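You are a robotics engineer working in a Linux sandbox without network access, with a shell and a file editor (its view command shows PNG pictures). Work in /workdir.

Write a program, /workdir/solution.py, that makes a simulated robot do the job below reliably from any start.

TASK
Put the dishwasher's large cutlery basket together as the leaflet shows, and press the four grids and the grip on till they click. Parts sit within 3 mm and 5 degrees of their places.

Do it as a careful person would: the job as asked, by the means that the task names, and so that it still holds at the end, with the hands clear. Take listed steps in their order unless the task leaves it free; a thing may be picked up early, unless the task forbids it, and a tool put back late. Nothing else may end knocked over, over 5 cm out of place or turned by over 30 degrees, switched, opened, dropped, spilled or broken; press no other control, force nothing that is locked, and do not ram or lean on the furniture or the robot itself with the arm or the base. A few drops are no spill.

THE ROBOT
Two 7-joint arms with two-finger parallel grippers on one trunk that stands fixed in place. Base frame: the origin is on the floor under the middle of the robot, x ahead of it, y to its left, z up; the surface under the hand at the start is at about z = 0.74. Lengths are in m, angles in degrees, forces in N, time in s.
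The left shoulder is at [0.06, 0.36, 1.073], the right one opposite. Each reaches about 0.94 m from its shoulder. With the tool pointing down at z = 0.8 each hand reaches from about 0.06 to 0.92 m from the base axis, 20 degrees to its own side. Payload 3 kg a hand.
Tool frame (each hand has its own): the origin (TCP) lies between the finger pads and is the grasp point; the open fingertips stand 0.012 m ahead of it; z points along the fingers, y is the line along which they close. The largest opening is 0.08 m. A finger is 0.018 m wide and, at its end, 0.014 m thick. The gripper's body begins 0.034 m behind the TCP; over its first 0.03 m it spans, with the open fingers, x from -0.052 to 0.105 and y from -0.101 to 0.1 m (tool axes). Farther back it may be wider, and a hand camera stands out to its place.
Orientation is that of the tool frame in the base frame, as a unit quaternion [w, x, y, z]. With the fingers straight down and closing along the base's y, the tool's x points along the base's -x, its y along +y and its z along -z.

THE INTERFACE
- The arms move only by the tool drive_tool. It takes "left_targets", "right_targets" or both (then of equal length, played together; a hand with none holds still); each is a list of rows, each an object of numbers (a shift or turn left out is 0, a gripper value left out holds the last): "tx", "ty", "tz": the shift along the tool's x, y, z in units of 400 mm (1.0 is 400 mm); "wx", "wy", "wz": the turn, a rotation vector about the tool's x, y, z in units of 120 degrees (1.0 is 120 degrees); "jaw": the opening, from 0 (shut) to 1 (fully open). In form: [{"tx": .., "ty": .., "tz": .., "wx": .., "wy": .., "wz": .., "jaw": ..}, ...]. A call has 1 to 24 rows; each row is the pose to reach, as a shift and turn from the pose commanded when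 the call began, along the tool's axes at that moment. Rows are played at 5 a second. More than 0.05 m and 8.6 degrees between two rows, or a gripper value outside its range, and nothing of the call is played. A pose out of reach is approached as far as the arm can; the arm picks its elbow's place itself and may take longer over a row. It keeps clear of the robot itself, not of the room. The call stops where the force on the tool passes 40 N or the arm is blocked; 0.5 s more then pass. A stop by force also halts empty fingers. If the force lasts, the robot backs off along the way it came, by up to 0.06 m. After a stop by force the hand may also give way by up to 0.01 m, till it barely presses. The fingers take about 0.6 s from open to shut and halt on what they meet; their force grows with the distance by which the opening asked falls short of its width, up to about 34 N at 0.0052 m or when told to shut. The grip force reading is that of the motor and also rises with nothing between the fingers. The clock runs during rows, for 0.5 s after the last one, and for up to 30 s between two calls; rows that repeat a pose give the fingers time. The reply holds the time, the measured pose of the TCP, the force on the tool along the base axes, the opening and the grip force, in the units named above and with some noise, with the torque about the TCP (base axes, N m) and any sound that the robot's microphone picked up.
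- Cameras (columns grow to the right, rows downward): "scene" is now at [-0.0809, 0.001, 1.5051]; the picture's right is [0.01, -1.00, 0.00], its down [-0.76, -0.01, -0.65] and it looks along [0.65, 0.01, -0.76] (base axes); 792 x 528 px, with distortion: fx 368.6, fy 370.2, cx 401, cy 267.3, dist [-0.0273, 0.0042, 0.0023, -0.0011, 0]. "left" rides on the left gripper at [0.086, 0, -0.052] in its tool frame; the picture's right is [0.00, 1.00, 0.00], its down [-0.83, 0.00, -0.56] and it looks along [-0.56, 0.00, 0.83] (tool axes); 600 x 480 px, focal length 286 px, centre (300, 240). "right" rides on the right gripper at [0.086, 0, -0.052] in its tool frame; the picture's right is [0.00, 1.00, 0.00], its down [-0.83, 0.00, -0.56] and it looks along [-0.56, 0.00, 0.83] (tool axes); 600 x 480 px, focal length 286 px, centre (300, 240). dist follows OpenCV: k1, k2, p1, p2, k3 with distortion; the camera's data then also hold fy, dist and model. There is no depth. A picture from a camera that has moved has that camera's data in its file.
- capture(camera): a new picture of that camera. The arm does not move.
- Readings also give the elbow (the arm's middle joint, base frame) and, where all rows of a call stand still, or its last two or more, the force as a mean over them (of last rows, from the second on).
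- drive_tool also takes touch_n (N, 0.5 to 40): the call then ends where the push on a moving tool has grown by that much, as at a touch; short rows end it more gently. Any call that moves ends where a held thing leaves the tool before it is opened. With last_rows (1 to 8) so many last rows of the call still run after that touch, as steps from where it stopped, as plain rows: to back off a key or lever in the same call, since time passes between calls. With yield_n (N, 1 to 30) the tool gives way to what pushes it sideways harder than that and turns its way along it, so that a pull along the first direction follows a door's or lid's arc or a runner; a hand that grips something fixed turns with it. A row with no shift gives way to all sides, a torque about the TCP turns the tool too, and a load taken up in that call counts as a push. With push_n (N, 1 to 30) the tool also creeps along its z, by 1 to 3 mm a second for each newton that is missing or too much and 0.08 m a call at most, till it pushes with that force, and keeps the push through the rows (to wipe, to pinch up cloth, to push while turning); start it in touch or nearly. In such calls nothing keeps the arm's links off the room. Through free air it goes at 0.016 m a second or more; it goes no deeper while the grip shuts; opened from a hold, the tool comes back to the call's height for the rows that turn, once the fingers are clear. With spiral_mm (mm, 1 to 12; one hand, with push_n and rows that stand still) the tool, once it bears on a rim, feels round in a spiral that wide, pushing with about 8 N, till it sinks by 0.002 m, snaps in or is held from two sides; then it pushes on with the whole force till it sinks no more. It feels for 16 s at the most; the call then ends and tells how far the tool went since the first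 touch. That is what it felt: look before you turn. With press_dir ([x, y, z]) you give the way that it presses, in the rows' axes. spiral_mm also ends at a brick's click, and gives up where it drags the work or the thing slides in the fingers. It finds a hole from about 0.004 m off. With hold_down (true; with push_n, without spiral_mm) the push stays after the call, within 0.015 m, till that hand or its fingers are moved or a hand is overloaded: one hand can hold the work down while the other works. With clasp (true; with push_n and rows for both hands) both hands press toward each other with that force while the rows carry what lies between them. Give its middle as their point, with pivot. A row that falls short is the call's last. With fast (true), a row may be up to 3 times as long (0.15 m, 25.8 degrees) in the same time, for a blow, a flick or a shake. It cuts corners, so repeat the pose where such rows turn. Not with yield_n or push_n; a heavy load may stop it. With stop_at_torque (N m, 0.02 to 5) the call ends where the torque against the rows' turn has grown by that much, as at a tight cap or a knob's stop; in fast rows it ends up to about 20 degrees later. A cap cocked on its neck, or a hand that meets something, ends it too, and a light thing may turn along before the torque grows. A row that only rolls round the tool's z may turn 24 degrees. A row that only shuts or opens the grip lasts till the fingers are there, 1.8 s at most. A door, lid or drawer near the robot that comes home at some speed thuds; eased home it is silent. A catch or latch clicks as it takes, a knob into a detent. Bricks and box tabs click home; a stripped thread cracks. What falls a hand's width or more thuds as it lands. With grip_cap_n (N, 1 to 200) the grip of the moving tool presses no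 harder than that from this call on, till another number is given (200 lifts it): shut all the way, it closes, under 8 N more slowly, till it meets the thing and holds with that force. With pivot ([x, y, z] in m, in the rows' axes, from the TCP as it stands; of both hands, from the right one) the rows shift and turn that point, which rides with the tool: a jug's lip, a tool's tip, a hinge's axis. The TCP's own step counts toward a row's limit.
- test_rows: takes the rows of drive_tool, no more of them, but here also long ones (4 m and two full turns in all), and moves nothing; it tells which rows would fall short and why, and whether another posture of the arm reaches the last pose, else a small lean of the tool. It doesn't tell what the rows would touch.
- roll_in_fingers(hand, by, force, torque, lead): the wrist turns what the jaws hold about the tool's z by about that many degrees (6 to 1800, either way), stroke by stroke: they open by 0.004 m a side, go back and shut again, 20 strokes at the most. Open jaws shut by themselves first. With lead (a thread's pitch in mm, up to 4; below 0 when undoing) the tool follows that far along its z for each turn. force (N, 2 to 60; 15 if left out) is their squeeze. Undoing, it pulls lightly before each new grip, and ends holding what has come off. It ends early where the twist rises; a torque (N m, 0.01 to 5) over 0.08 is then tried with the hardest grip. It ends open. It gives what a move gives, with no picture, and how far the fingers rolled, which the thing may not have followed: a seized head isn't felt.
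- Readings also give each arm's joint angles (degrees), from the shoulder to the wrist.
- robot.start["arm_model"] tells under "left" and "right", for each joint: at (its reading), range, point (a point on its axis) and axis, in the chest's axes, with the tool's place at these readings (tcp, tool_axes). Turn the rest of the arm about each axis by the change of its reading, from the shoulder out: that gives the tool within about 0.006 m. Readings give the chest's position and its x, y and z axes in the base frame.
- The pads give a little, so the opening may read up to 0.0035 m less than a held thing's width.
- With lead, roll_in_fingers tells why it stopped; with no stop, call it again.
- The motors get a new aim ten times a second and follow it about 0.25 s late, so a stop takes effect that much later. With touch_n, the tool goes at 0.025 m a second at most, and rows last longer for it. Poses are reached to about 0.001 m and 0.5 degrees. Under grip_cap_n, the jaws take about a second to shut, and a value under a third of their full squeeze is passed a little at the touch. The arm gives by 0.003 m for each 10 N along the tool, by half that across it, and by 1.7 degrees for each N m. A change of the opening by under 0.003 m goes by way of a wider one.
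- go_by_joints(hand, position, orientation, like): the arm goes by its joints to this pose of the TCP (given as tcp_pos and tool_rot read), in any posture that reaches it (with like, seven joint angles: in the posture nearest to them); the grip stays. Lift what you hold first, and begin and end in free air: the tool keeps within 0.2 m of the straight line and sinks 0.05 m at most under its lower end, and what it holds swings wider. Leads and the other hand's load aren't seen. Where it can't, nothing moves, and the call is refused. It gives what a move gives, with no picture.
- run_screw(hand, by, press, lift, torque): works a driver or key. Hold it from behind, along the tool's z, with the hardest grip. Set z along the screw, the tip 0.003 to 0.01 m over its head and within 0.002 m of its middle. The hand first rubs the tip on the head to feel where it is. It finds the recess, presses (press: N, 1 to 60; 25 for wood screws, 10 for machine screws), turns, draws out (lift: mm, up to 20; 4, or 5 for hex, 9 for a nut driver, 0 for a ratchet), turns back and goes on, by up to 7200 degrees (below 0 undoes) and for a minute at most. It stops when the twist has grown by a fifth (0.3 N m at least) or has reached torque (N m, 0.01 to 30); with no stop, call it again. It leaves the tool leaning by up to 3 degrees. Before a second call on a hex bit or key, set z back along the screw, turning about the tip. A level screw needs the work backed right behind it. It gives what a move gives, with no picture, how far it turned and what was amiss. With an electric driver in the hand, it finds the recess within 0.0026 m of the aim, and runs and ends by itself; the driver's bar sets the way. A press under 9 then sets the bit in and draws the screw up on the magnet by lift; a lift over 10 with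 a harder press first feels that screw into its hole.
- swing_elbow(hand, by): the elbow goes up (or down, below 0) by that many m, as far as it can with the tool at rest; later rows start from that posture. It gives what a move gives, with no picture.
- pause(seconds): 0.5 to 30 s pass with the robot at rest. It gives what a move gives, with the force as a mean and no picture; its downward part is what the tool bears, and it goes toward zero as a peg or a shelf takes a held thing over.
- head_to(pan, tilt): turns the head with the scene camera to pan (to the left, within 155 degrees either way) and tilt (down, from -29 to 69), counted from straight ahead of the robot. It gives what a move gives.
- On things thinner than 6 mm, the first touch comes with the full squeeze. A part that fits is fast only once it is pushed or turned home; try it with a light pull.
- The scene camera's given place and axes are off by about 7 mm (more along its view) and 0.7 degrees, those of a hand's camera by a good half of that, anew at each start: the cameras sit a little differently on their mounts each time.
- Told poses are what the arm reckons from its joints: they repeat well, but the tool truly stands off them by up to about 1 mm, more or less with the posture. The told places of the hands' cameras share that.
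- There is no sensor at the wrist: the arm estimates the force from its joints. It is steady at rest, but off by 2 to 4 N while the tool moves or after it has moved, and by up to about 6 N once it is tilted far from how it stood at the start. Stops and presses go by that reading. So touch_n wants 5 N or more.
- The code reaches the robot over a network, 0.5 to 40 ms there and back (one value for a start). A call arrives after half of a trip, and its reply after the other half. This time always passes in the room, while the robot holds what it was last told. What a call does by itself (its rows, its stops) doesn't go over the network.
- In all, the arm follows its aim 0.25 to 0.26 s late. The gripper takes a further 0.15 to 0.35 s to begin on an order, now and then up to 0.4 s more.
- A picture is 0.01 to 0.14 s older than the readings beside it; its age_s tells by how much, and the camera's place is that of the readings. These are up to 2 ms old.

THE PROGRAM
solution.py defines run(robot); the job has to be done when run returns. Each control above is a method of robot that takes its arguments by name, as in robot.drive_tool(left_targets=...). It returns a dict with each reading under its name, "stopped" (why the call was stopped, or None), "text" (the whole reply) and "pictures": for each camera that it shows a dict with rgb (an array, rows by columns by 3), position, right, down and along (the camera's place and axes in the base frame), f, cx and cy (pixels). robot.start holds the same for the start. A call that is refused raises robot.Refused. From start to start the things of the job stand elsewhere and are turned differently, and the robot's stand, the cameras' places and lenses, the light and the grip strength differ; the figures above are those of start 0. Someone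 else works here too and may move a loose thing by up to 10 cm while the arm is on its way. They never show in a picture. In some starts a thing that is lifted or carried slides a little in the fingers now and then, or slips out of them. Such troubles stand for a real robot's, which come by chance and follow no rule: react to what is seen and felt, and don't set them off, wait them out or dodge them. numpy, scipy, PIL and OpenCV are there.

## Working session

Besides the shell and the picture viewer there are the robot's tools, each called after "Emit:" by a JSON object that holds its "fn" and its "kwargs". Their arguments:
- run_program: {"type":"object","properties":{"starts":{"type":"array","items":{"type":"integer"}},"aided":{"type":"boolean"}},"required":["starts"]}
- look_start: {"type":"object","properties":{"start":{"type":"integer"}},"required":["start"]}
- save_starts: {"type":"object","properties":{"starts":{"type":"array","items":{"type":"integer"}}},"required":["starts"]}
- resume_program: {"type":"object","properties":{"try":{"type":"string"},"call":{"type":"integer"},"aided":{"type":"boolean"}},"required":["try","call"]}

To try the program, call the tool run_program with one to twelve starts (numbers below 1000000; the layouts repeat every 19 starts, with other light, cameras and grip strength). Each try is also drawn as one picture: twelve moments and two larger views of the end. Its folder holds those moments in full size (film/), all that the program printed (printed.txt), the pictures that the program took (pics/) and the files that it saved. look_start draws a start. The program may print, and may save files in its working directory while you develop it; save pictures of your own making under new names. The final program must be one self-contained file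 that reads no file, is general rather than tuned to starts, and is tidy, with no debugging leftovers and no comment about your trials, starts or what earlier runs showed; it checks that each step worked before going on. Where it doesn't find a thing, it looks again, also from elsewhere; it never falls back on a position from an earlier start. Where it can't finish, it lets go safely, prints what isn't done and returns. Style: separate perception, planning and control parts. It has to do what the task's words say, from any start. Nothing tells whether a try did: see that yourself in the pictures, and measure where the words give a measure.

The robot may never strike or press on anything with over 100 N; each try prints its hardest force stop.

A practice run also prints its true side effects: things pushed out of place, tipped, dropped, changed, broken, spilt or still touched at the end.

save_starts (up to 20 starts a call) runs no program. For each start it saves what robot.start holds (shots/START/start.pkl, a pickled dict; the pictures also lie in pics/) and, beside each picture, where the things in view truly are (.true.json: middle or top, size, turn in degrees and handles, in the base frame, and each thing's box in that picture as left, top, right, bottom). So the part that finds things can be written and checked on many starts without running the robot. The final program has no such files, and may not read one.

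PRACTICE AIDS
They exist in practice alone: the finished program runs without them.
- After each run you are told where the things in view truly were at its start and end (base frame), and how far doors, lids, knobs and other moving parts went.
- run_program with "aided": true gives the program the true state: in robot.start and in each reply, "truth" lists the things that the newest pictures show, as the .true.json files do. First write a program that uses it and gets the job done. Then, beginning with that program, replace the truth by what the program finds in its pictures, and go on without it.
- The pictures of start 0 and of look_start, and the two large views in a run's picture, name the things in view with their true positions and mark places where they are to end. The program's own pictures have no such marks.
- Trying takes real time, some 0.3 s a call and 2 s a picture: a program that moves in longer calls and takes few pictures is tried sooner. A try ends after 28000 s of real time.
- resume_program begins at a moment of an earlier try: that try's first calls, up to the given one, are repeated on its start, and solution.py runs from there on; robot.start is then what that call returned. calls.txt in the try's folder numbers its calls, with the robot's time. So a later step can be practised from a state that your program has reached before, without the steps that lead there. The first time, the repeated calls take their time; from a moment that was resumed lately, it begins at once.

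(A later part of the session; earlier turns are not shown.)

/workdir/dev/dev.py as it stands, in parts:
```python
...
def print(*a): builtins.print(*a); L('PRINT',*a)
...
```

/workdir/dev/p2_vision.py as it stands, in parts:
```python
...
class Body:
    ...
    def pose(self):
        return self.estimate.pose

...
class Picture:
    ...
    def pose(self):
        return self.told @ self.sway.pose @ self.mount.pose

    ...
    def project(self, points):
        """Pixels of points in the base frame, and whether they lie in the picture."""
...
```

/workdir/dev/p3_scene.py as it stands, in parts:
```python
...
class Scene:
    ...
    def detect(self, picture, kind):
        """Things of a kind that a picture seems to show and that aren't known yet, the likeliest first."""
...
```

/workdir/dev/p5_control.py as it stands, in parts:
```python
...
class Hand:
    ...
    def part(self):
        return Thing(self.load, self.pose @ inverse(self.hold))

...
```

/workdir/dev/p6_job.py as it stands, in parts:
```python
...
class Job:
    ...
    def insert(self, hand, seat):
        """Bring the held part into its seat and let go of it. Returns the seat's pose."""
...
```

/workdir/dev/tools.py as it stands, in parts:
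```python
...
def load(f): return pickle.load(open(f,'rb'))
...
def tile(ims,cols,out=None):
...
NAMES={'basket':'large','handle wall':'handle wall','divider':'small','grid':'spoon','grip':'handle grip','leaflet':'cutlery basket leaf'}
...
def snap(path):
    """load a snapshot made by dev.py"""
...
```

Emit:
{"fn": "run_program", "kwargs": {"starts": [1,4,7,9,12,16], "aided": true}}

```text
start 1: the program ran to its end; ended at 930 s after 556 calls; force stops 0; side effects: none; picture: runs/022_start1/film.png
truly, at the start (base frame, m): large cutlery basket middle [0.536, 0.075, 0.786], turned 9.0 degrees; handle wall middle [0.527, 0.416, 0.808], turned -97.0 degrees; small divider middle [0.628, 0.459, 0.788], turned -97.0 degrees; small divider middle [0.615, 0.35, 0.788], turned -97.0 degrees; small divider middle [0.722, 0.448, 0.788], turned -97.0 degrees; small divider middle [0.709, 0.339, 0.788], turned -97.0 degrees; spoon grid middle [0.752, -0.173, 0.755], turned 60.0 degrees; spoon grid middle [0.612, -0.077, 0.752], turned 98.0 degrees; spoon grid middle [0.775, -0.385, 0.757], turned 119.0 degrees; spoon grid middle [0.454, -0.242, 0.755], turned 135.0 degrees; handle grip middle [0.889, -0.24, 0.748], turned -111.0 degrees; parts tray middle [0.653, -0.337, 0.746], turned -93.0 degrees; parts tray middle [0.631, 0.404, 0.754], turned -97.0 degrees
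truly, at the end (base frame, m): large cutlery basket middle [0.536, 0.077, 0.786], turned 9.0 degrees; handle wall middle [0.536, 0.077, 0.808], turned -171.0 degrees; small divider middle [0.504, 0.041, 0.788], turned 99.0 degrees; small divider middle [0.495, 0.103, 0.788], turned -81.0 degrees; small divider middle [0.577, 0.052, 0.788], turned 99.0 degrees; small divider middle [0.568, 0.114, 0.788], turned -81.0 degrees; spoon grid middle [0.737, -0.142, 0.752], turned -56.0 degrees; spoon grid middle [0.458, 0.097, 0.838], turned 9.0 degrees; spoon grid middle [0.613, 0.057, 0.838], turned 9.0 degrees; spoon grid middle [0.468, 0.034, 0.838], turned -171.0 degrees; handle grip middle [0.889, -0.24, 0.748], turned -111.0 degrees; parts tray middle [0.631, 0.409, 0.754], turned -98.0 degrees; dish soap bar middle [0.605, -0.7, 0.748], turned -87.0 degrees
Trying again: the divider slipped out of the left hand.
Trying again: the divider slipped out of the left hand.
Trying again: the grid slipped out of the right hand.
Trying again: the grid slipped out of the right hand.
Trying again: a grid isn't where it was.
Trying again: a grid isn't where it was.
Trying again: a grid isn't where it was.
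Trying again: a grid isn't where it was.
Trying again: a grid isn't where it was.
Trying again: a grid isn't where it was.
Trying again: a grid isn't where it was.
Trying again: a grid isn't where it was.
Trying again: a grid isn't where it was.
Trying again: a grid isn't where it was.
FAILED 8 a grid isn't where it was
calls 556 pics 136 sim 930 real 1696 cpu 369 blocked 0

start 4: the program ran to its end; ended at 785 s after 399 calls; force stops 0; side effects: none; picture: runs/022_start4/film.png
truly, at the start (base frame, m): large cutlery basket middle [0.679, -0.015, 0.786], turned -85.0 degrees; handle wall middle [0.528, 0.304, 0.808], turned -88.0 degrees; small divider middle [0.621, 0.363, 0.788], turned -88.0 degrees; small divider middle [0.626, 0.253, 0.788], turned -88.0 degrees; small divider middle [0.716, 0.367, 0.788], turned -88.0 degrees; small divider middle [0.72, 0.257, 0.788], turned -88.0 degrees; spoon grid middle [0.674, -0.244, 0.757], turned 67.0 degrees; spoon grid middle [0.476, 0.057, 0.752], turned -36.0 degrees; spoon grid middle [0.492, -0.315, 0.756], turned 96.0 degrees; spoon grid middle [0.653, -0.465, 0.758], turned 141.0 degrees; handle grip middle [0.522, -0.097, 0.748], turned -7.0 degrees; parts tray middle [0.633, 0.309, 0.754], turned -88.0 degrees; parts tray middle [0.675, -0.333, 0.746], turned -92.0 degrees
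truly, at the end (base frame, m): large cutlery basket middle [0.68, -0.015, 0.786], turned -85.0 degrees; handle wall middle [0.679, -0.015, 0.808], turned -85.0 degrees; small divider middle [0.651, -0.055, 0.788], turned 5.0 degrees; small divider middle [0.645, 0.019, 0.788], turned 5.0 degrees; small divider middle [0.708, 0.025, 0.788], turned 4.0 degrees; small divider middle [0.714, -0.049, 0.788], turned 5.0 degrees; spoon grid middle [0.717, -0.086, 0.838], turned 95.0 degrees; spoon grid middle [0.705, 0.061, 0.838], turned -85.0 degrees; spoon grid middle [0.655, -0.091, 0.838], turned 95.0 degrees; spoon grid middle [0.688, -0.167, 0.755], turned -92.0 degrees; handle grip middle [0.522, -0.097, 0.748], turned -7.0 degrees; dish soap bar middle [0.605, -0.7, 0.748], turned -87.0 degrees
truly, parts that move: teal mailer left inner wall turns from 90 (shut) to 0 (open) degrees: 0 at the start, 0 to 0 on the way, 0 at the end
Trying again: the handle wall slipped out of the left hand.
Trying again: the divider slipped out of the left hand.
Trying again: the grid slipped out of the right hand.
Trying again: no grasp takes the grid to its place.
Trying again: no grasp takes the grid to its place.
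Trying again: no grasp takes the grid to its place.
Trying again: no grasp takes the grid to its place.
Trying again: no grasp takes the grid to its place.
Trying again: a grid isn't where it was.
Trying again: a grid isn't where it was.
Trying again: a grid isn't where it was.
Trying again: a grid isn't where it was.
Trying again: no grasp takes the grid to its place.
Trying again: a grid isn't where it was.
FAILED 8 no grasp takes the grid to its place
calls 399 pics 93 sim 785 real 1556 cpu 384 blocked 1

start 7: the program ran to its end; ended at 657 s after 415 calls; force stops 0; side effects: none; picture: runs/022_start7/film.png
truly, at the start (base frame, m): large cutlery basket middle [0.65, -0.012, 0.786], turned -119.0 degrees; handle wall middle [0.582, 0.38, 0.808], turned -94.0 degrees; small divider middle [0.681, 0.428, 0.788], turned -94.0 degrees; small divider middle [0.673, 0.318, 0.788], turned -94.0 degrees; small divider middle [0.776, 0.421, 0.788], turned -94.0 degrees; small divider middle [0.768, 0.311, 0.788], turned -94.0 degrees; spoon grid middle [0.796, -0.297, 0.756], turned 4.0 degrees; spoon grid middle [0.694, -0.226, 0.755], turned -83.0 degrees; spoon grid middle [0.557, -0.323, 0.758], turned 60.0 degrees; spoon grid middle [0.603, -0.472, 0.757], turned -163.0 degrees; handle grip middle [0.696, -0.432, 0.752], turned -97.0 degrees; parts tray middle [0.722, -0.392, 0.746], turned -88.0 degrees; parts tray middle [0.687, 0.372, 0.754], turned -94.0 degrees
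truly, at the end (base frame, m): large cutlery basket middle [0.649, -0.015, 0.786], turned -120.0 degrees; handle wall middle [0.649, -0.015, 0.808], turned -120.0 degrees; small divider middle [0.694, 0.002, 0.788], turned 151.0 degrees; small divider middle [0.64, 0.033, 0.788], turned -30.0 degrees; small divider middle [0.603, -0.032, 0.788], turned -30.0 degrees; small divider middle [0.658, -0.063, 0.788], turned -29.0 degrees; spoon grid middle [0.658, 0.065, 0.838], turned 60.0 degrees; spoon grid middle [0.713, 0.034, 0.838], turned -120.0 degrees; spoon grid middle [0.585, -0.064, 0.838], turned 60.0 degrees; spoon grid middle [0.64, -0.095, 0.838], turned -120.0 degrees; handle grip middle [0.649, -0.015, 0.87], turned -119.0 degrees
Trying again: the divider slipped out of the left hand.
Trying again: the left hand didn't get through: it fell short.
Trying again: the grid slipped out of the right hand.
Trying again: the grid slipped out of the right hand.
Trying again: the grip slipped out of the right hand.
done
calls 415 pics 83 sim 657 real 1107 cpu 187 blocked 0

start 9: the program ran to its end; ended at 2894 s after 1431 calls; force stops 0; side effects: none; picture: runs/022_start9/film.png
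truly, at the start (base frame, m): large cutlery basket middle [0.644, 0.096, 0.786], turned -6.0 degrees; handle wall middle [0.607, 0.436, 0.808], turned -79.0 degrees; small divider middle [0.69, 0.508, 0.788], turned -79.0 degrees; small divider middle [0.711, 0.4, 0.788], turned -79.0 degrees; small divider middle [0.783, 0.526, 0.788], turned -79.0 degrees; small divider middle [0.804, 0.418, 0.788], turned -79.0 degrees; spoon grid middle [0.765, -0.232, 0.757], turned 77.0 degrees; spoon grid middle [0.701, -0.356, 0.756], turned 95.0 degrees; spoon grid middle [0.826, -0.405, 0.756], turned 0.0 degrees; spoon grid middle [0.607, -0.098, 0.752], turned 84.0 degrees; handle grip middle [0.441, -0.324, 0.748], turned 68.0 degrees; parts tray middle [0.744, -0.32, 0.746], turned -91.0 degrees; parts tray middle [0.71, 0.456, 0.754], turned -79.0 degrees; cutlery basket leaflet middle [0.944, 0.061, 0.873], turned -95.0 degrees
truly, at the end (base frame, m): large cutlery basket middle [0.647, 0.097, 0.786], turned -6.0 degrees; handle wall middle [0.648, 0.097, 0.808], turned -6.0 degrees; small divider middle [0.614, 0.132, 0.788], turned -95.0 degrees; small divider middle [0.681, 0.062, 0.788], turned -96.0 degrees; small divider middle [0.608, 0.07, 0.788], turned 84.0 degrees; small divider middle [0.688, 0.124, 0.788], turned -96.0 degrees; spoon grid middle [0.381, 0.038, 0.752], turned 180.0 degrees; spoon grid middle [0.718, 0.058, 0.838], turned 174.0 degrees; spoon grid middle [0.582, 0.129, 0.829], turned 174.0 degrees; spoon grid middle [0.724, 0.121, 0.838], turned 173.0 degrees; handle grip middle [0.441, -0.324, 0.748], turned 68.0 degrees
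truly, parts that move: teal mailer left inner wall turns from 90 (shut) to 0 (open) degrees: 0 at the start, 0 to 0 on the way, 0 at the end
Trying again: the divider slipped out of the left hand.
Trying again: the grid slipped out of the right hand.
Trying again: a grid isn't where it was.
Trying again: the fingers didn't get hold of the grid.
Trying again: the fingers didn't get hold of the grid.
Trying again: the fingers didn't get hold of the grid.
Trying again: the fingers didn't get hold of the grid.
Trying again: the grid doesn't go in.
Trying again: the grid doesn't go in.
Trying again: the grid doesn't go in.
Trying again: the grid doesn't go in.
Trying again: the grid can't be lined up with its seat.
Trying again: the grid doesn't go in.
Trying again: the grid doesn't go in.
Trying again: the grid doesn't go in.
FAILED 7 the grid doesn't go in
calls 1431 pics 379 sim 2894 real 6362 cpu 1566 blocked 53

start 12: the program ran to its end; ended at 1114 s after 252 calls; force stops 0; side effects: none; picture: runs/022_start12/film.png
truly, at the start (base frame, m): large cutlery basket middle [0.75, 0.207, 0.786], turned -68.0 degrees; handle wall middle [0.625, 0.528, 0.808], turned -96.0 degrees; small divider middle [0.724, 0.573, 0.788], turned -96.0 degrees; small divider middle [0.714, 0.464, 0.788], turned -96.0 degrees; small divider middle [0.819, 0.564, 0.788], turned -96.0 degrees; small divider middle [0.808, 0.454, 0.788], turned -96.0 degrees; spoon grid middle [0.81, -0.175, 0.756], turned 104.0 degrees; spoon grid middle [0.894, -0.284, 0.757], turned -166.0 degrees; spoon grid middle [0.538, -0.073, 0.752], turned -109.0 degrees; spoon grid middle [0.677, -0.329, 0.758], turned 97.0 degrees; handle grip middle [0.803, -0.037, 0.748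], turned -92.0 degrees; teal mailer left inner wall middle [0.581, -0.761, 0.741], turned to 0.0 degrees (shut 90.0, open 0.0); dish soap bar middle [0.705, -0.6, 0.748], turned -87.0 degrees; teal mailer left wall top middle [0.581, -0.8, 0.741], turned to 0.0 degrees (shut 90.0, open 0.0); teal mailer left front ear middle [0.494, -0.857, 0.741], turned to -0.0 degrees (shut 90.0, open 0.0); teal mailer left outer wall middle [0.581, -0.84, 0.741], turned to -0.0 degrees (shut 90.0, open 0.0)
truly, at the end (base frame, m): large cutlery basket middle [0.749, 0.204, 0.786], turned -68.0 degrees; handle wall middle [0.749, 0.204, 0.808], turned 112.0 degrees; small divider middle [0.751, 0.282, 0.778], turned 112.0 degrees; small divider middle [0.792, 0.181, 0.788], turned -158.0 degrees; small divider middle [0.763, 0.25, 0.788], turned 22.0 degrees; small divider middle [0.734, 0.158, 0.788], turned -158.0 degrees; spoon grid middle [0.81, -0.175, 0.756], turned 104.0 degrees; spoon grid middle [0.894, -0.284, 0.757], turned -166.0 degrees; spoon grid middle [0.538, -0.073, 0.752], turned -109.0 degrees; spoon grid middle [0.677, -0.329, 0.758], turned 97.0 degrees; handle grip middle [0.803, -0.037, 0.748], turned -92.0 degrees
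truly, parts that move: teal mailer left inner wall turns from 90 (shut) to 0 (open) degrees: 0 at the start, 0 to 0 on the way, 0 at the end; teal mailer left wall top turns from 90 (shut) to 0 (open) degrees: 0 at the start, 0 to 0 on the way, 0 at the end; teal mailer left front ear turns from 90 (shut) to 0 (open) degrees: -0 at the start, -0 to -0 on the way, -0 at the end; teal mailer left outer wall turns from 90 (shut) to 0 (open) degrees: -0 at the start, -0 to -0 on the way, -0 at the end; teal mailer left back ear turns from 90 (shut) to 0 (open) degrees: 0 at the start, 0 to 0 on the way, 0 at the end
Trying again: the divider slipped out of the left hand.
Trying again: the fallen divider can't be got at.
Trying again: the fallen divider can't be got at.
Trying again: a divider isn't where it was.
Trying again: a divider isn't where it was.
Trying again: a divider isn't where it was.
Trying again: a divider isn't where it was.
Trying again: a divider isn't where it was.
Trying again: a divider isn't where it was.
Trying again: a divider isn't where it was.
Trying again: a divider isn't where it was.
Trying again: the fallen divider can't be got at.
FAILED 4 a divider isn't where it was
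calls 252 pics 68 sim 1114 real 2377 cpu 1063 blocked 0

start 16: the program ran to its end; ended at 1118 s after 155 calls; force stops 0; side effects: none; picture: runs/022_start16/film.png
truly, at the start (base frame, m): large cutlery basket middle [0.504, 0.061, 0.786], turned -149.0 degrees; handle wall middle [0.603, 0.337, 0.808], turned -87.0 degrees; small divider middle [0.695, 0.397, 0.788], turned -87.0 degrees; small divider middle [0.701, 0.287, 0.788], turned -87.0 degrees; small divider middle [0.79, 0.402, 0.788], turned -87.0 degrees; small divider middle [0.796, 0.292, 0.788], turned -87.0 degrees; spoon grid middle [0.618, -0.506, 0.758], turned 142.0 degrees; spoon grid middle [0.651, -0.191, 0.752], turned 177.0 degrees; spoon grid middle [0.799, -0.426, 0.757], turned 165.0 degrees; spoon grid middle [0.417, -0.19, 0.752], turned -162.0 degrees; handle grip middle [0.596, -0.345, 0.752], turned 132.0 degrees; parts tray middle [0.675, -0.375, 0.746], turned -90.0 degrees; parts tray middle [0.708, 0.342, 0.754], turned -87.0 degrees; cutlery basket leaflet middle [0.92, -0.025, 0.873], turned -90.0 degrees
truly, at the end (base frame, m): large cutlery basket middle [0.504, 0.061, 0.786], turned -149.0 degrees; handle wall middle [0.504, 0.061, 0.808], turned 31.0 degrees; small divider middle [0.695, 0.397, 0.788], turned -87.0 degrees; small divider middle [0.701, 0.287, 0.788], turned -87.0 degrees; small divider middle [0.79, 0.402, 0.788], turned -87.0 degrees; small divider middle [0.796, 0.292, 0.788], turned -87.0 degrees; spoon grid middle [0.618, -0.506, 0.758], turned 142.0 degrees; spoon grid middle [0.651, -0.191, 0.752], turned 177.0 degrees; spoon grid middle [0.799, -0.426, 0.757], turned 165.0 degrees; spoon grid middle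 [0.417, -0.19, 0.752], turned -162.0 degrees; handle grip middle [0.596, -0.345, 0.752], turned 132.0 degrees
Trying again: the handle wall slipped out of the left hand.
FAILED 0 no handle wall is to be seen
calls 155 pics 46 sim 1118 real 2922 cpu 1642 blocked 0
```

```bash
cd /workdir/runs
for s in 1 4 7 9 12 16; do echo "##### $s"; grep -E -B3 'PRINT.*slipped' 022_start$s/log.txt | grep -vE '^--|track|confirm' | cut -c1-125 | awk '{print}' | grep -E 'DROP|PRINT|left the|g=0.0' ; done
```

```text
##### 1
DROP 2 8 15
   110 l t=192 n=1 p=[537.1 147.2 975. ] y=-84 l=0 F=[1. 0. 2.] g=0.0  [ 4  3 20 -2 47]
PRINT Trying again: the divider slipped out of the left hand.
   183 l t=332 n=3 p=[503.2 245.6 794. ] y=3 l=1 F=[ 0. -0.  1.] g=0.0  stopped in row 3 (left hand): the held thing left the
PRINT Trying again: the divider slipped out of the left hand.
DROP 6 4 19
   279 r t=504 n=1 p=[565.1 -24.2 918.1] y=71 l=0 F=[-0.  0.  1.] g=0.0  [ 45  21 -12   6  45]
PRINT Trying again: the grid slipped out of the right hand.
DROP 8 14 25
   344 r t=599 n=1 p=[644.3  43.8 921.8] y=155 l=7 F=[-1. -0.  0.] g=0.0  [28 40  7  2 62]
PRINT Trying again: the grid slipped out of the right hand.
##### 4
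   48 l t=97 n=3 p=[527.5 303.5 906.8] y=-87 l=0 F=[-1. -0.  1.] g=0.0  [ 105  -20 -100  -32   40]
PRINT Trying again: the handle wall slipped out of the left hand.
DROP 1 7 30
   99 l t=200 n=1 p=[ 560.4  229.3 1046.7] y=-74 l=0 F=[-2.  2.  0.] g=0.0  [ 85 -10 -68 -11  58]
PRINT Trying again: the divider slipped out of the left hand.
DROP 5 17 26
   243 r t=498 n=1 p=[ 705.8 -141.7  924.7] y=75 l=1 F=[-3. -1. -1.] g=0.0  [-126  -42  136   31   60]
PRINT Trying again: the grid slipped out of the right hand.
##### 7
DROP 1 6 25
   84 l t=156 n=1 p=[515.9 298.9 975.6] y=-88 l=1 F=[-1. -0.  0.] g=0.0  [ 95 -59 -79 -62  74]
PRINT Trying again: the divider slipped out of the left hand.
DROP 5 10 15
   250 r t=432 n=1 p=[639.8 -94.4 917.6] y=60 l=0 F=[-3. -2. -1.] g=0.0  [17 26  8 -5 47]
PRINT Trying again: the grid slipped out of the right hand.
DROP 7 10 14
   317 r t=518 n=1 p=[713.3  33.4 918.7] y=61 l=0 F=[ 1. -0.  0.] g=0.0  [ 24  50  12 -10  65]
PRINT Trying again: the grid slipped out of the right hand.
DROP 9 6 18
   385 r t=619 n=1 p=[ 672.7 -223.1  908.3] y=72 l=0 F=[ 0. -1. -1.] g=0.0  [ 42  28 -31  19  47]
PRINT Trying again: the grip slipped out of the right hand.
##### 9
DROP 4 4 20
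   150 l t=270 n=1 p=[734.6 404.  976.8] y=-83 l=0 F=[-1. -0.  0.] g=0.0  [ 128  -47 -116  -45   70]
PRINT Trying again: the divider slipped out of the left hand.
DROP 6 10 30
   234 r t=428 n=1 p=[ 782.1 -219.2  916.6] y=70 l=0 F=[ 1. -1. -1.] g=0.0  [ 9 43  2 -2 60]
PRINT Trying again: the grid slipped out of the right hand.
##### 12
DROP 1 11 18
   83 l t=165 n=1 p=[787.4 216.2 976.1] y=27 l=0 F=[-2.  1.  2.] g=0.0  [ 28  43 -25  18  68]
PRINT Trying again: the divider slipped out of the left hand.
##### 16
   56 l t=114 n=12 p=[504.2  60.4 968.8] y=31 l=0 F=[0. 0. 0.] g=0.0 T8 stopped in row 12 (left hand): the held thing left th
PRINT Trying again: the handle wall slipped out of the left hand.
```

```bash
cd /workdir/runs; tail -22 022_start1/log.txt | cut -c1-140; python3 - <<'EOF'
import sys; sys.path.insert(0,'/workdir/dev')
from tools import *
ims=[]
for s in (1,4):
    f=sorted(glob.glob('/workdir/runs/022_start%d/s*_confirm.pkl'%s))[-1]; _,S,part,pics=snap(f); p=pics[0]
    c=p.project([part.middle])[0][0].astype(int); im=p.rgb[max(c[1]-100,0):c[1]+100,max(c[0]-100,0):c[0]+100]
    ims.append(cv2.resize(np.ascontiguousarray(im[::-1,::-1,::-1]),None,fx=2.5,fy=2.5,interpolation=cv2.INTER_CUBIC))
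    T=load(sorted(glob.glob('/workdir/runs/022_start%d/truth*.pkl'%s))[-1]); print([ (o['centre'],o['tilt'],o['size']) for o in T if 'spoon' in o['name']])
tile(ims,2,'a')
EOF
```

```text
== step 8 grid call 539 real 1648 cpu 360
   541 l t=904 n=14 p=[ 576.4  196.1 1063.9] y=-40 l=10 F=[-1. -1.  2.] g=79.9  [ 77 -10 -59  -6  48]
   542 pic left
  > detect 2.5s grid
   544 r t=910 n=13 p=[ 380.9 -520.5 1078.4] y=-15 l=0 F=[-2. -0.  2.] g=79.5  [  7 -40 -30 -20  68]
   546 l t=912 n=6 p=[ 417.5  140.  1063.6] y=-10 l=10 F=[ 1. -0.  2.] g=79.9  [ 62 -30 -28 -23  52]
   547 pic left
  > detect 2.5s grid
   549 l t=916 n=7 p=[ 346.1  327.5 1082.9] y=-40 l=5 F=[ 2. -2.  1.] g=79.9  [ 50 -67 -37 -34  79]
   550 pic left
  > detect 1.9s grid
        grid [437.1  94.7 866.8] yaw 99.5 lean 4.9 err [-21.7  -2.9  41.3] -89.5
  >> pick grid [437.1  94.7 866.8] yaw 99.5 lean 4.9 err [-21.7  -2.9  41.3] -89.5
   552 l t=922 n=14 p=[ 484.3  150.9 1036.2] y=-130 l=5 F=[0. 0. 2.] g=79.9  [108 -45 -74 -41  69]
   553 pic left
      track grid [ 12.07 -11.61  -1.72   2.21   2.45  -0.61] 0.29/0.29/104
  > confirm 0.3s False grid [437.1  94.7 866.8] yaw 99.5 lean 4.9 err [-21.7  -2.9  41.3] -89.5
  > detect 1.1s grid
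PRINT FAILED 8 a grid isn't where it was
   555 l t=928 n=21 p=[ 377.7  520.  1080.1] y=16 l=0 F=[ 0. -2.  2.] g=79.9  [ 30 -54 -47 -37  78]
   556 go_by_joints t=930 n=0 p=[ 380.2  520.  1079.4] y=15 l=0 F=[-1. -0.  2.] g=79.9  [-26 -35   0   0  64]
PRINT calls 556 pics 136 sim 930 real 1696 cpu 369 blocked 0
[([0.737, -0.142, 0.752], 152, [0.074, 0.061, 0.025]), ([0.458, 0.097, 0.838], 0, [0.074, 0.061, 0.025]), ([0.613, 0.057, 0.838], 0, [0.074, 0.061, 0.025]), ([0.468, 0.034, 0.838], 0, [0.074, 0.061, 0.025])]
[([0.717, -0.086, 0.838], 0, [0.074, 0.061, 0.025]), ([0.705, 0.061, 0.838], 0, [0.074, 0.061, 0.025]), ([0.655, -0.091, 0.838], 0, [0.074, 0.061, 0.025]), ([0.688, -0.167, 0.755], 5, [0.074, 0.061, 0.025])]
```

View /workdir/pics/a.png

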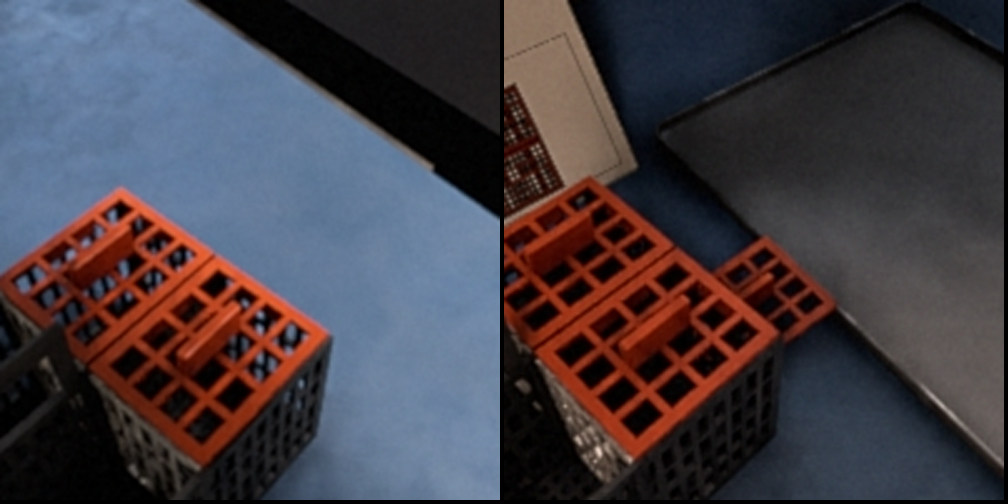

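```bash
cd /workdir/runs; sed -n '/DROP 6/,$p' 022_start9/log.txt | grep -E 'PRINT|== step|>> |grid \[|> enter grid|snap|thud' | cut -c1-135 | head -60
```

```text
PRINT Trying again: the grid slipped out of the right hand.
== step 6 grid call 234 real 790 cpu 165
  >> trace grid [ 781.7 -219.2  890.7] yaw 69.6 lean 0.3 err [ 16.8  12.8 146.2] -7.4
        grid [726.5  35.9 862.2] yaw 84.2 lean 3.0 err [  5.8 -83.5  36.6] -88.8
  >> pick grid [726.5  35.9 862.2] yaw 84.2 lean 3.0 err [  5.8 -83.5  36.6] -88.8
      track grid [ 20.01 -11.15   1.23  -2.18  -4.18   1.69] 0.10/0.10/36
  > confirm 0.3s False grid [726.5  35.9 862.2] yaw 84.2 lean 3.0 err [  5.8 -83.5  36.6] -88.8
PRINT Trying again: a grid isn't where it was.
== step 6 grid call 243 real 812 cpu 171
  >> pick grid [ 762.9 -231.6  742.5] yaw 76.1 lean 1.2 err [-2.4  0.3 -2. ] -0.9
      track grid [ 1.77 -0.98 -0.08  2.59 -0.71  0.87] 0.77/0.77/275
  > confirm 0.3s True grid [ 764.3 -230.1  742.4] yaw 77.0 lean 2.2 err [-0.5  1.5 -2.1] -0.0
      track grid [ 0.4   0.19  0.8   0.   -0.07 -0.  ] 0.63/0.57/457
      track grid [ 1.06  0.17  0.22 -0.49 -0.36 -0.19] 0.73/0.73/270
  > confirm 0.8s True grid [ 764.3 -229.1  742.7] yaw 76.8 lean 2.1 err [-0.5  2.5 -1.8] -0.2
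PRINT Trying again: the fingers didn't get hold of the grid.
== step 6 grid call 253 real 829 cpu 172
  >> pick grid [ 702.6 -355.6  738.7] yaw 94.8 lean 0.8 err [ 1.5  0.3 -4.8] -0.2
      track grid [ 1.63  0.27  1.24  1.13 -0.11 -0.08] 0.95/0.95/328
  > confirm 0.3s True grid [ 702.2 -354.   739.9] yaw 94.7 lean 0.5 err [ 1.3  1.9 -3.6] -0.3
      track grid [0.07 1.39 1.99 0.05 0.23 0.08] 0.81/0.61/576
  > confirm 0.6s True grid [ 700.8 -354.1  741.9] yaw 94.8 lean 0.4 err [-0.1  1.9 -1.6] -0.2
      track grid [-1.18 -0.58 -0.19 -0.48  0.98  0.  ] 0.58/0.44/187
        grid [715.   58.  890.6] yaw 174.0 lean 0.8 err [-1.1  0.9 -2. ] -0.0
   275 r t=487 n=11 p=[713.7  59.  849.3] y=174 l=0 F=[0. 0. 1.] g=4.1 T8 heard: snap stopped in row 11 (right hand): the force on the 
  > enter grid True [ 0.64 -0.62  0.35  0.24  0.58 -0.24]
== step 7 grid call 277 real 888 cpu 176
  >> pick grid [ 764.3 -229.1  742.7] yaw 76.8 lean 2.1 err [-0.5  2.5 -1.8] -0.2
      track grid [-0.89 -0.92  0.11  0.72  0.58  0.56] 0.78/0.78/281
  > confirm 0.3s True grid [ 765.  -230.1  742.8] yaw 77.3 lean 2.2 err [ 0.3  1.5 -1.8] 0.3
      track grid [ 0.09  0.18  0.74 -0.24  0.05 -0.02] 0.68/0.63/489
      track grid [ 1.06  0.16 -0.24 -0.77 -0.37 -0.33] 0.73/0.73/267
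  > confirm 0.8s True grid [ 765.1 -229.1  742.5] yaw 77.0 lean 1.9 err [ 0.2  2.5 -2. ] 0.0
PRINT Trying again: the fingers didn't get hold of the grid.
== step 7 grid call 287 real 908 cpu 177
  >> pick grid [ 765.1 -229.1  742.5] yaw 77.0 lean 1.9 err [ 0.2  2.5 -2. ] 0.0
      track grid [-0.93 -0.21 -0.25  0.67  0.35  0.42] 0.76/0.76/273
  > confirm 0.2s True grid [ 765.1 -230.   742.3] yaw 77.4 lean 2.1 err [ 0.4  1.6 -2.2] 0.4
      track grid [-0.08  0.36  1.11 -0.15 -0.02  0.11] 0.71/0.67/513
  > confirm 0.6s True grid [ 764.7 -230.   743.4] yaw 77.5 lean 2.0 err [ 0.   1.6 -1.1] 0.5
PRINT Trying again: the fingers didn't get hold of the grid.
== step 7 grid call 297 real 922 cpu 178
  >> pick grid [ 764.7 -230.   743.4] yaw 77.5 lean 2.0 err [ 0.   1.6 -1.1] 0.5
      track grid [-1.6  -1.28 -1.13  0.25 -0.09 -0.07] 0.79/0.79/284
  > confirm 0.3s True grid [ 765.6 -231.8  742.2] yaw 77.5 lean 2.3 err [-0.1  0.8 -2.3] 0.5
      track grid [ 0.47  0.11  0.16 -0.19  0.   -0.14] 0.72/0.67/521
  > confirm 0.6s True grid [ 765.6 -231.4  742.4] yaw 77.3 lean 2.1 err [-0.1  1.3 -2.2] 0.3
PRINT Trying again: the fingers didn't get hold of the grid.
== step 7 grid call 307 real 938 cpu 179
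  >> pick grid [ 765.6 -231.4  742.4] yaw 77.3 lean 2.1 err [-0.1  1.3 -2.2] 0.3
      track grid [-1.88 -1.25 -0.32  0.26  0.17 -0.33] 0.81/0.81/296
  > confirm 0.3s True grid [ 766.4 -233.5  742. ] yaw 77.0 lean 2.2 err [-0.2  1.2 -2.6] 0.0
      track grid [ 0.27 -0.16  1.15 -0.26 -0.18 -0.2 ] 0.67/0.61/479
      track grid [ 0.22 -0.5   0.96 -0.32  0.11 -0.12] 0.80/0.80/282
  > confirm 0.8s True grid [ 767.  -233.4  742.9] yaw 76.9 lean 1.9 err [ 0.3  1.3 -1.6] -0.1
      track grid [ 0.08 -1.25 -0.14 -0.21 -0.26  0.06] 0.45/0.20/131
        grid [575.7 140.5 891.8] yaw 173.3 lean 0.2 err [-0.2  1.5 -1.7] 0.3
  > enter grid False [ 1.06  0.11 -8.7  -0.11  0.26 -0.07]
      track grid [ 0.05 -0.56 -0.29 -0.08 -0.1   0.32] 0.58/0.56/198
        grid [575.7 139.2 846.8] yaw 173.8 lean 0.4 err [-0.3  1.3 -1.7] -0.2
```

```bash
cd /workdir/runs; grep -E 'calibrate' 022_start*/log.txt | cut -c1-200; sed -n '/== step 7 grid call 307/,$p' 022_start9/log.txt | grep -E -A2 '> gauge|> enter grid' | grep -vE '^--|^   [0-9]|track' | cut -c1-135 | head -16; python3 - <<'EOF'
import sys; sys.path.insert(0,'/workdir/dev')
from tools import *
ims=[]
fs=[f for f in sorted(glob.glob('/workdir/runs/022_start9/s[0-9][0-9][0-9]_confirm.pkl')) if 243<int(os.path.basename(f)[1:4])<252]
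for f in fs:
    _,S,part,pics=snap(f); p=pics[0]
    c=p.project([part.middle])[0][0].astype(int); im=p.rgb[max(c[1]-100,0):c[1]+100,max(c[0]-100,0):c[0]+100]
    ims.append(cv2.resize(np.ascontiguousarray(im[::-1,::-1,::-1]),None,fx=2.5,fy=2.5,interpolation=cv2.INTER_CUBIC))
    T=load(f.replace('/s2','/truth2').replace('_confirm','')); print([ (o['centre'],o['tilt'],o['size']) for o in T if 'spoon' in o['name']])
tile(ims,2,'a')
EOF
```

```text
022_start1/log.txt:  > calibrate 7.4s True [ 1.76 -1.26  2.61  0.6  -0.31  0.16] 0.85/0.77/3050 basket [537.2  74.5 740. ] yaw 9.0 lean 0.0 err [ 1.2 -0.5  0. ] 0.0
022_start1/log.txt:  > calibrate 6.9s True [-1.14  0.67  0.14  0.19  0.37  0.28] 0.83/0.81/2995 basket [535.5  74.2 740. ] yaw 8.9 lean 0.0 err [-0.5 -0.8  0. ] -0.1
022_start12/log.txt:  > calibrate 5.6s True [-0.71  4.26 -6.19  0.48 -0.23  0.09] 0.86/0.85/2277 basket [750.4 207.3 740. ] yaw 112.1 lean 0.0 err [0.4 0.3 0. ] 0.1
022_start12/log.txt:  > calibrate 6.2s True [-0.8  -2.93 -1.67  0.26  0.38 -0.06] 0.84/0.82/2499 basket [749.6 207.1 740. ] yaw 112.3 lean 0.0 err [-0.4  0.1  0. ] 0.3
022_start16/log.txt:  > calibrate 7.4s True [-2.99  3.83  6.55  0.02 -0.06 -0.41] 0.81/0.78/2812 basket [503.8  61.4 740. ] yaw 31.2 lean 0.0 err [-0.2  0.4  0. ] 0.2
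022_start16/log.txt:  > calibrate 7.0s True [ 4.87 -7.25  1.11  0.25 -0.05  0.29] 0.75/0.68/2523 basket [504.8  61.6 740. ] yaw 30.9 lean 0.0 err [0.8 0.6 0. ] -0.1
022_start4/log.txt:  > calibrate 7.4s True [ 2.95  0.53  0.3  -0.33 -0.24  0.41] 0.79/0.75/2625 basket [678.9 -14.1 740. ] yaw 94.8 lean 0.0 err [-0.1  0.9  0. ] -0.2
022_start4/log.txt:  > calibrate 6.5s True [-1.08  0.95  2.33  0.15 -0.16 -0.24] 0.81/0.77/2459 basket [678.7 -14.6 740. ] yaw 95.1 lean 0.0 err [-0.3  0.4  0. ] 0.1
022_start7/log.txt:  > calibrate 6.2s True [ 0.77 -1.37 -0.15  0.46  0.46  0.06] 0.85/0.81/2803 basket [650.6 -13.1 740. ] yaw 60.6 lean 0.0 err [ 0.6 -1.1  0. ] -0.4
022_start7/log.txt:  > calibrate 7.4s True [ 1.94  0.67  8.24  0.21 -0.35  0.1 ] 0.85/0.81/2699 basket [650.1 -13.3 740. ] yaw 60.5 lean 0.0 err [ 0.1 -1.3  0. ] -0.5
022_start9/log.txt:  > calibrate 7.1s True [ 0.44  2.09  0.49 -0.01  0.08  0.07] 0.81/0.75/3022 basket [644.2  96.7 740. ] yaw 173.9 lean 0.0 err [0.2 0.7 0. ] -0.1
022_start9/log.txt:  > calibrate 7.5s True [-4.57 -4.06 -2.6  -0.17  0.43 -0.3 ] 0.80/0.79/2830 basket [644.4  95.6 740. ] yaw 174.0 lean 0.0 err [ 0.4 -0.4  0. ] -0.0
  > gauge 2.5s True 0.63/0.59/465 0.46/0.20/132 sway [ 0.4  -0.71 -0.89  0.09  0.08  0.09]
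        basket [646.1  99.6 740. ] yaw 173.7 lean 0.0 err [0.1 1.6 0. ] -0.3
        grid [575.7 140.5 891.8] yaw 173.3 lean 0.2 err [-0.2  1.5 -1.7] 0.3
  > enter grid False [ 1.06  0.11 -8.7  -0.11  0.26 -0.07]
  > gauge 8.3s False 0.36/0.27/173 0.62/0.59/208 sway [-0.22 -0.87 -0.04 -0.01  0.04  0.05]
        basket [647.3  96.2 740. ] yaw 173.3 lean 0.0 err [ 1.3 -0.8  0. ] -0.7
        grid [575.7 139.2 846.8] yaw 173.8 lean 0.4 err [-0.3  1.3 -1.7] -0.2
  > gauge 10.7s True 0.65/0.64/511 0.64/0.64/208 sway [ 0.19 -0.35 -1.81  0.07  0.04  0.2 ]
        basket [646.1  98.5 740. ] yaw 174.2 lean 0.0 err [0.1 1.5 0. ] 0.2
        grid [576.9 133.6 892.5] yaw 173.7 lean 0.4 err [-0.2  1.7 -2. ] -0.3
  > enter grid False [-0.99 -0.4  -9.23  0.06  0.2  -0.02]
  > gauge 9.5s True 0.56/0.52/254 0.56/0.56/176 sway [ 0.85 -0.34 -1.26  0.08  0.08  0.02]
        basket [645.5  98.8 740. ] yaw 174.1 lean 0.0 err [-0.5  1.8  0. ] 0.1
        grid [575.7 137.4 847.4] yaw 174.1 lean 0.5 err [-0.2  2.4 -2.1] 0.1
  > enter grid False [-0.63  0.15 -9.55  0.43 -0.03 -0.05]
  > gauge 1.9s True 0.63/0.58/308 0.59/0.50/177 sway [-0.14  0.01 -1.52  0.16  0.13 -0.06]
[([0.765, -0.232, 0.757], 2, [0.074, 0.061, 0.025]), ([0.701, -0.356, 0.756], 0, [0.074, 0.061, 0.025]), ([0.798, -0.272, 0.762], 11, [0.074, 0.061, 0.025]), ([0.721, 0.12, 0.838], 0, [0.074, 0.061, 0.025])]
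[([0.765, -0.232, 0.757], 2, [0.074, 0.061, 0.025]), ([0.701, -0.356, 0.756], 0, [0.074, 0.061, 0.025]), ([0.798, -0.272, 0.762], 11, [0.074, 0.061, 0.025]), ([0.721, 0.12, 0.838], 0, [0.074, 0.061, 0.025])]
```

View /workdir/pics/a.png

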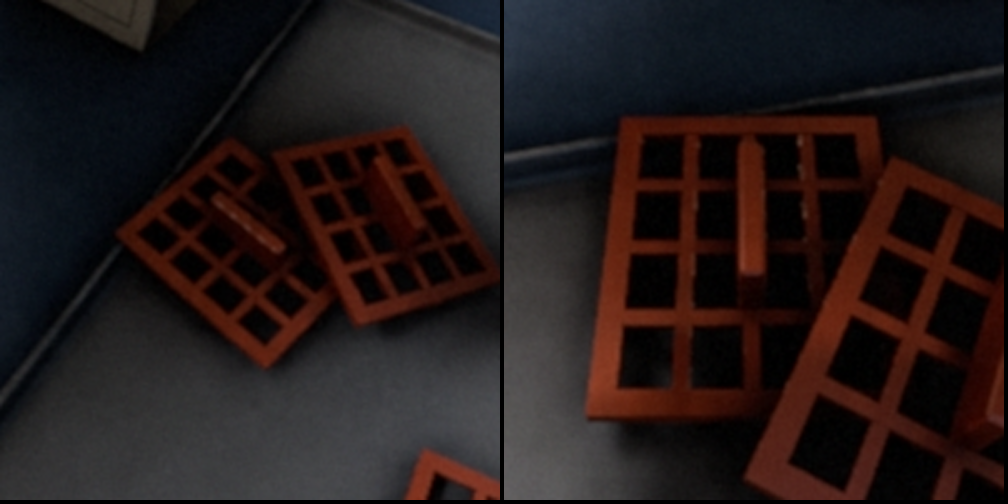

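```bash
cd /workdir/runs; grep -B8 -A3 "didn't get through" 022_start7/log.txt | cut -c1-210; grep -c 'fall short' 022_start*/log.txt; cd ../dev; cat > t_false.py <<'EOF'
from tools import *
import tools
_ff=fitted_from; Q={}
def ff(*a):
    b=_ff(*a); Q[id(b.pose)]=b; return b
tools.fitted_from=ff
for run in sys.argv[1:]:
    seen=set()
    for f in sorted(glob.glob('/workdir/runs/%s/s[0-9][0-9][0-9]_detect_gri*.pkl'%run)):
        _,S,p,k=snap(f)
        if k not in S.dropped: continue
        n=os.path.basename(f)[1:4]; T=[o for o in load(os.path.dirname(f)+'/truth%s.pkl'%n) if o['name'].startswith(NAMES[k.name])] if os.path.exists(os.path.dirname(f)+'/truth%s.pkl'%n) else []
        txt=''
        for x in S.detect(p,k):
            e=min([np.linalg.norm(x.middle-o['centre']) for o in T]+[1]); b=Q[id(x.pose)]
            txt+=' | %s%d/%d z%d'%('' if e<.012 else 'X',b.support*100,b.count,x.pose[2,3]*1000)
        if txt and txt not in seen: print(run,n,k.name,txt,flush=True); seen.add(txt)
EOF
python3 t_false.py 022_start1 022_start4 022_start7 022_start9 | head -50
```

```text
   100 test left hand would fall short: row 16, 17, 18, 19, 20, 21 (row 16: joint 1 at its end (1 is at the shoulder); short by 0.004 m and 1.0 degrees; another posture of the arm re
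   101 test left hand would fall short: row 15, 16, 17 (row 15: joint 1 at its end (1 is at the shoulder); short by 0.022 m and 4.0 degrees; another posture of the arm reaches the la
   102 test left hand would fall short: row 16, 17, 18, 19, 20, 21 (row 16: joint 1 at its end (1 is at the shoulder); short by 0.004 m and 1.0 degrees; another posture of the arm re
   103 test left hand would fall short: row 19, 20, 21 (row 19: joint 1 at its end (1 is at the shoulder); short by 0.009 m and 0.0 degrees; another posture of the arm reaches the la
   104 test left hand would fall short: row 11, 12, 13 (row 11: joint 1 at its end (1 is at the shoulder); short by 0.016 m and 0.0 degrees; another posture of the arm reaches the la
   105 test left hand would fall short: row 12, 13 (row 12: joint 1 at its end (1 is at the shoulder); short by 0.003 m and 0.0 degrees; another posture of the arm reaches the last p
   107 l t=208 n=24 p=[ 606.1  -22.3 1047.5] y=-30 l=0 F=[-1. -0.  1.] g=2.2  [ 163  -43 -110  -42   77]
   108 l t=209 n=6 p=[ 624.1  -34.7 1045.6] y=-30 l=0 F=[-0. -2. -0.] g=2.2  left hand out of reach, approached as far as the arm can: row 1 (row 1: joint 1 at its end (1 is at the shoulder); short by 0.011 m a
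PRINT Trying again: the left hand didn't get through: it fell short.
== step 1 divider call 108 real 359 cpu 100
   109 test left hand would fall short: row 1, 2, 3 (row 1: joint 1 at its end (1 is at the shoulder); short by 0.025 m and 0.0 degrees; another posture of the arm reaches the last p
   110 test left hand would fall short: row 1, 2, 3, 4, 5 (row 1: joint 1 at its end (1 is at the shoulder); short by 0.021 m and 0.0 degrees; another posture of the arm reaches the 
022_start1/log.txt:0
022_start12/log.txt:0
022_start16/log.txt:0
022_start4/log.txt:5
022_start7/log.txt:20
022_start9/log.txt:0
022_start1 282 grid  | 99/304 z738
022_start1 365 grid  | X80/84 z861
022_start1 368 grid  | X75/270 z866
022_start1 385 grid  | X73/263 z871
022_start1 430 grid  | X71/256 z871
022_start1 444 grid  | X72/184 z867
022_start1 468 grid  | X83/61 z862
022_start1 471 grid  | X70/259 z867
022_start1 486 grid  | X73/264 z871
022_start1 500 grid  | X72/181 z868
022_start1 536 grid  | X72/261 z871
022_start1 550 grid  | X74/183 z866
022_start4 246 grid  | 82/245 z740
022_start4 324 grid  | 93/118 z741
022_start4 327 grid  | 91/330 z739
022_start4 333 grid  | 90/261 z741
022_start4 336 grid  | 89/140 z741
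022_start4 339 grid  | 88/319 z741
022_start4 350 grid  | X84/151 z862
022_start4 362 grid  | X75/106 z861
022_start4 374 grid  | X80/210 z864 | 88/114 z741
022_start4 377 grid  | X71/256 z868
022_start4 388 grid  | 90/323 z739
022_start4 391 grid  | X92/87 z862
022_start4 397 grid  | 84/243 z742
022_start7 253 grid  | 94/179 z740
022_start7 322 grid  | 88/281 z823
022_start7 388 grip  | 99/112 z741
022_start9 240 grid  | X83/106 z862
```

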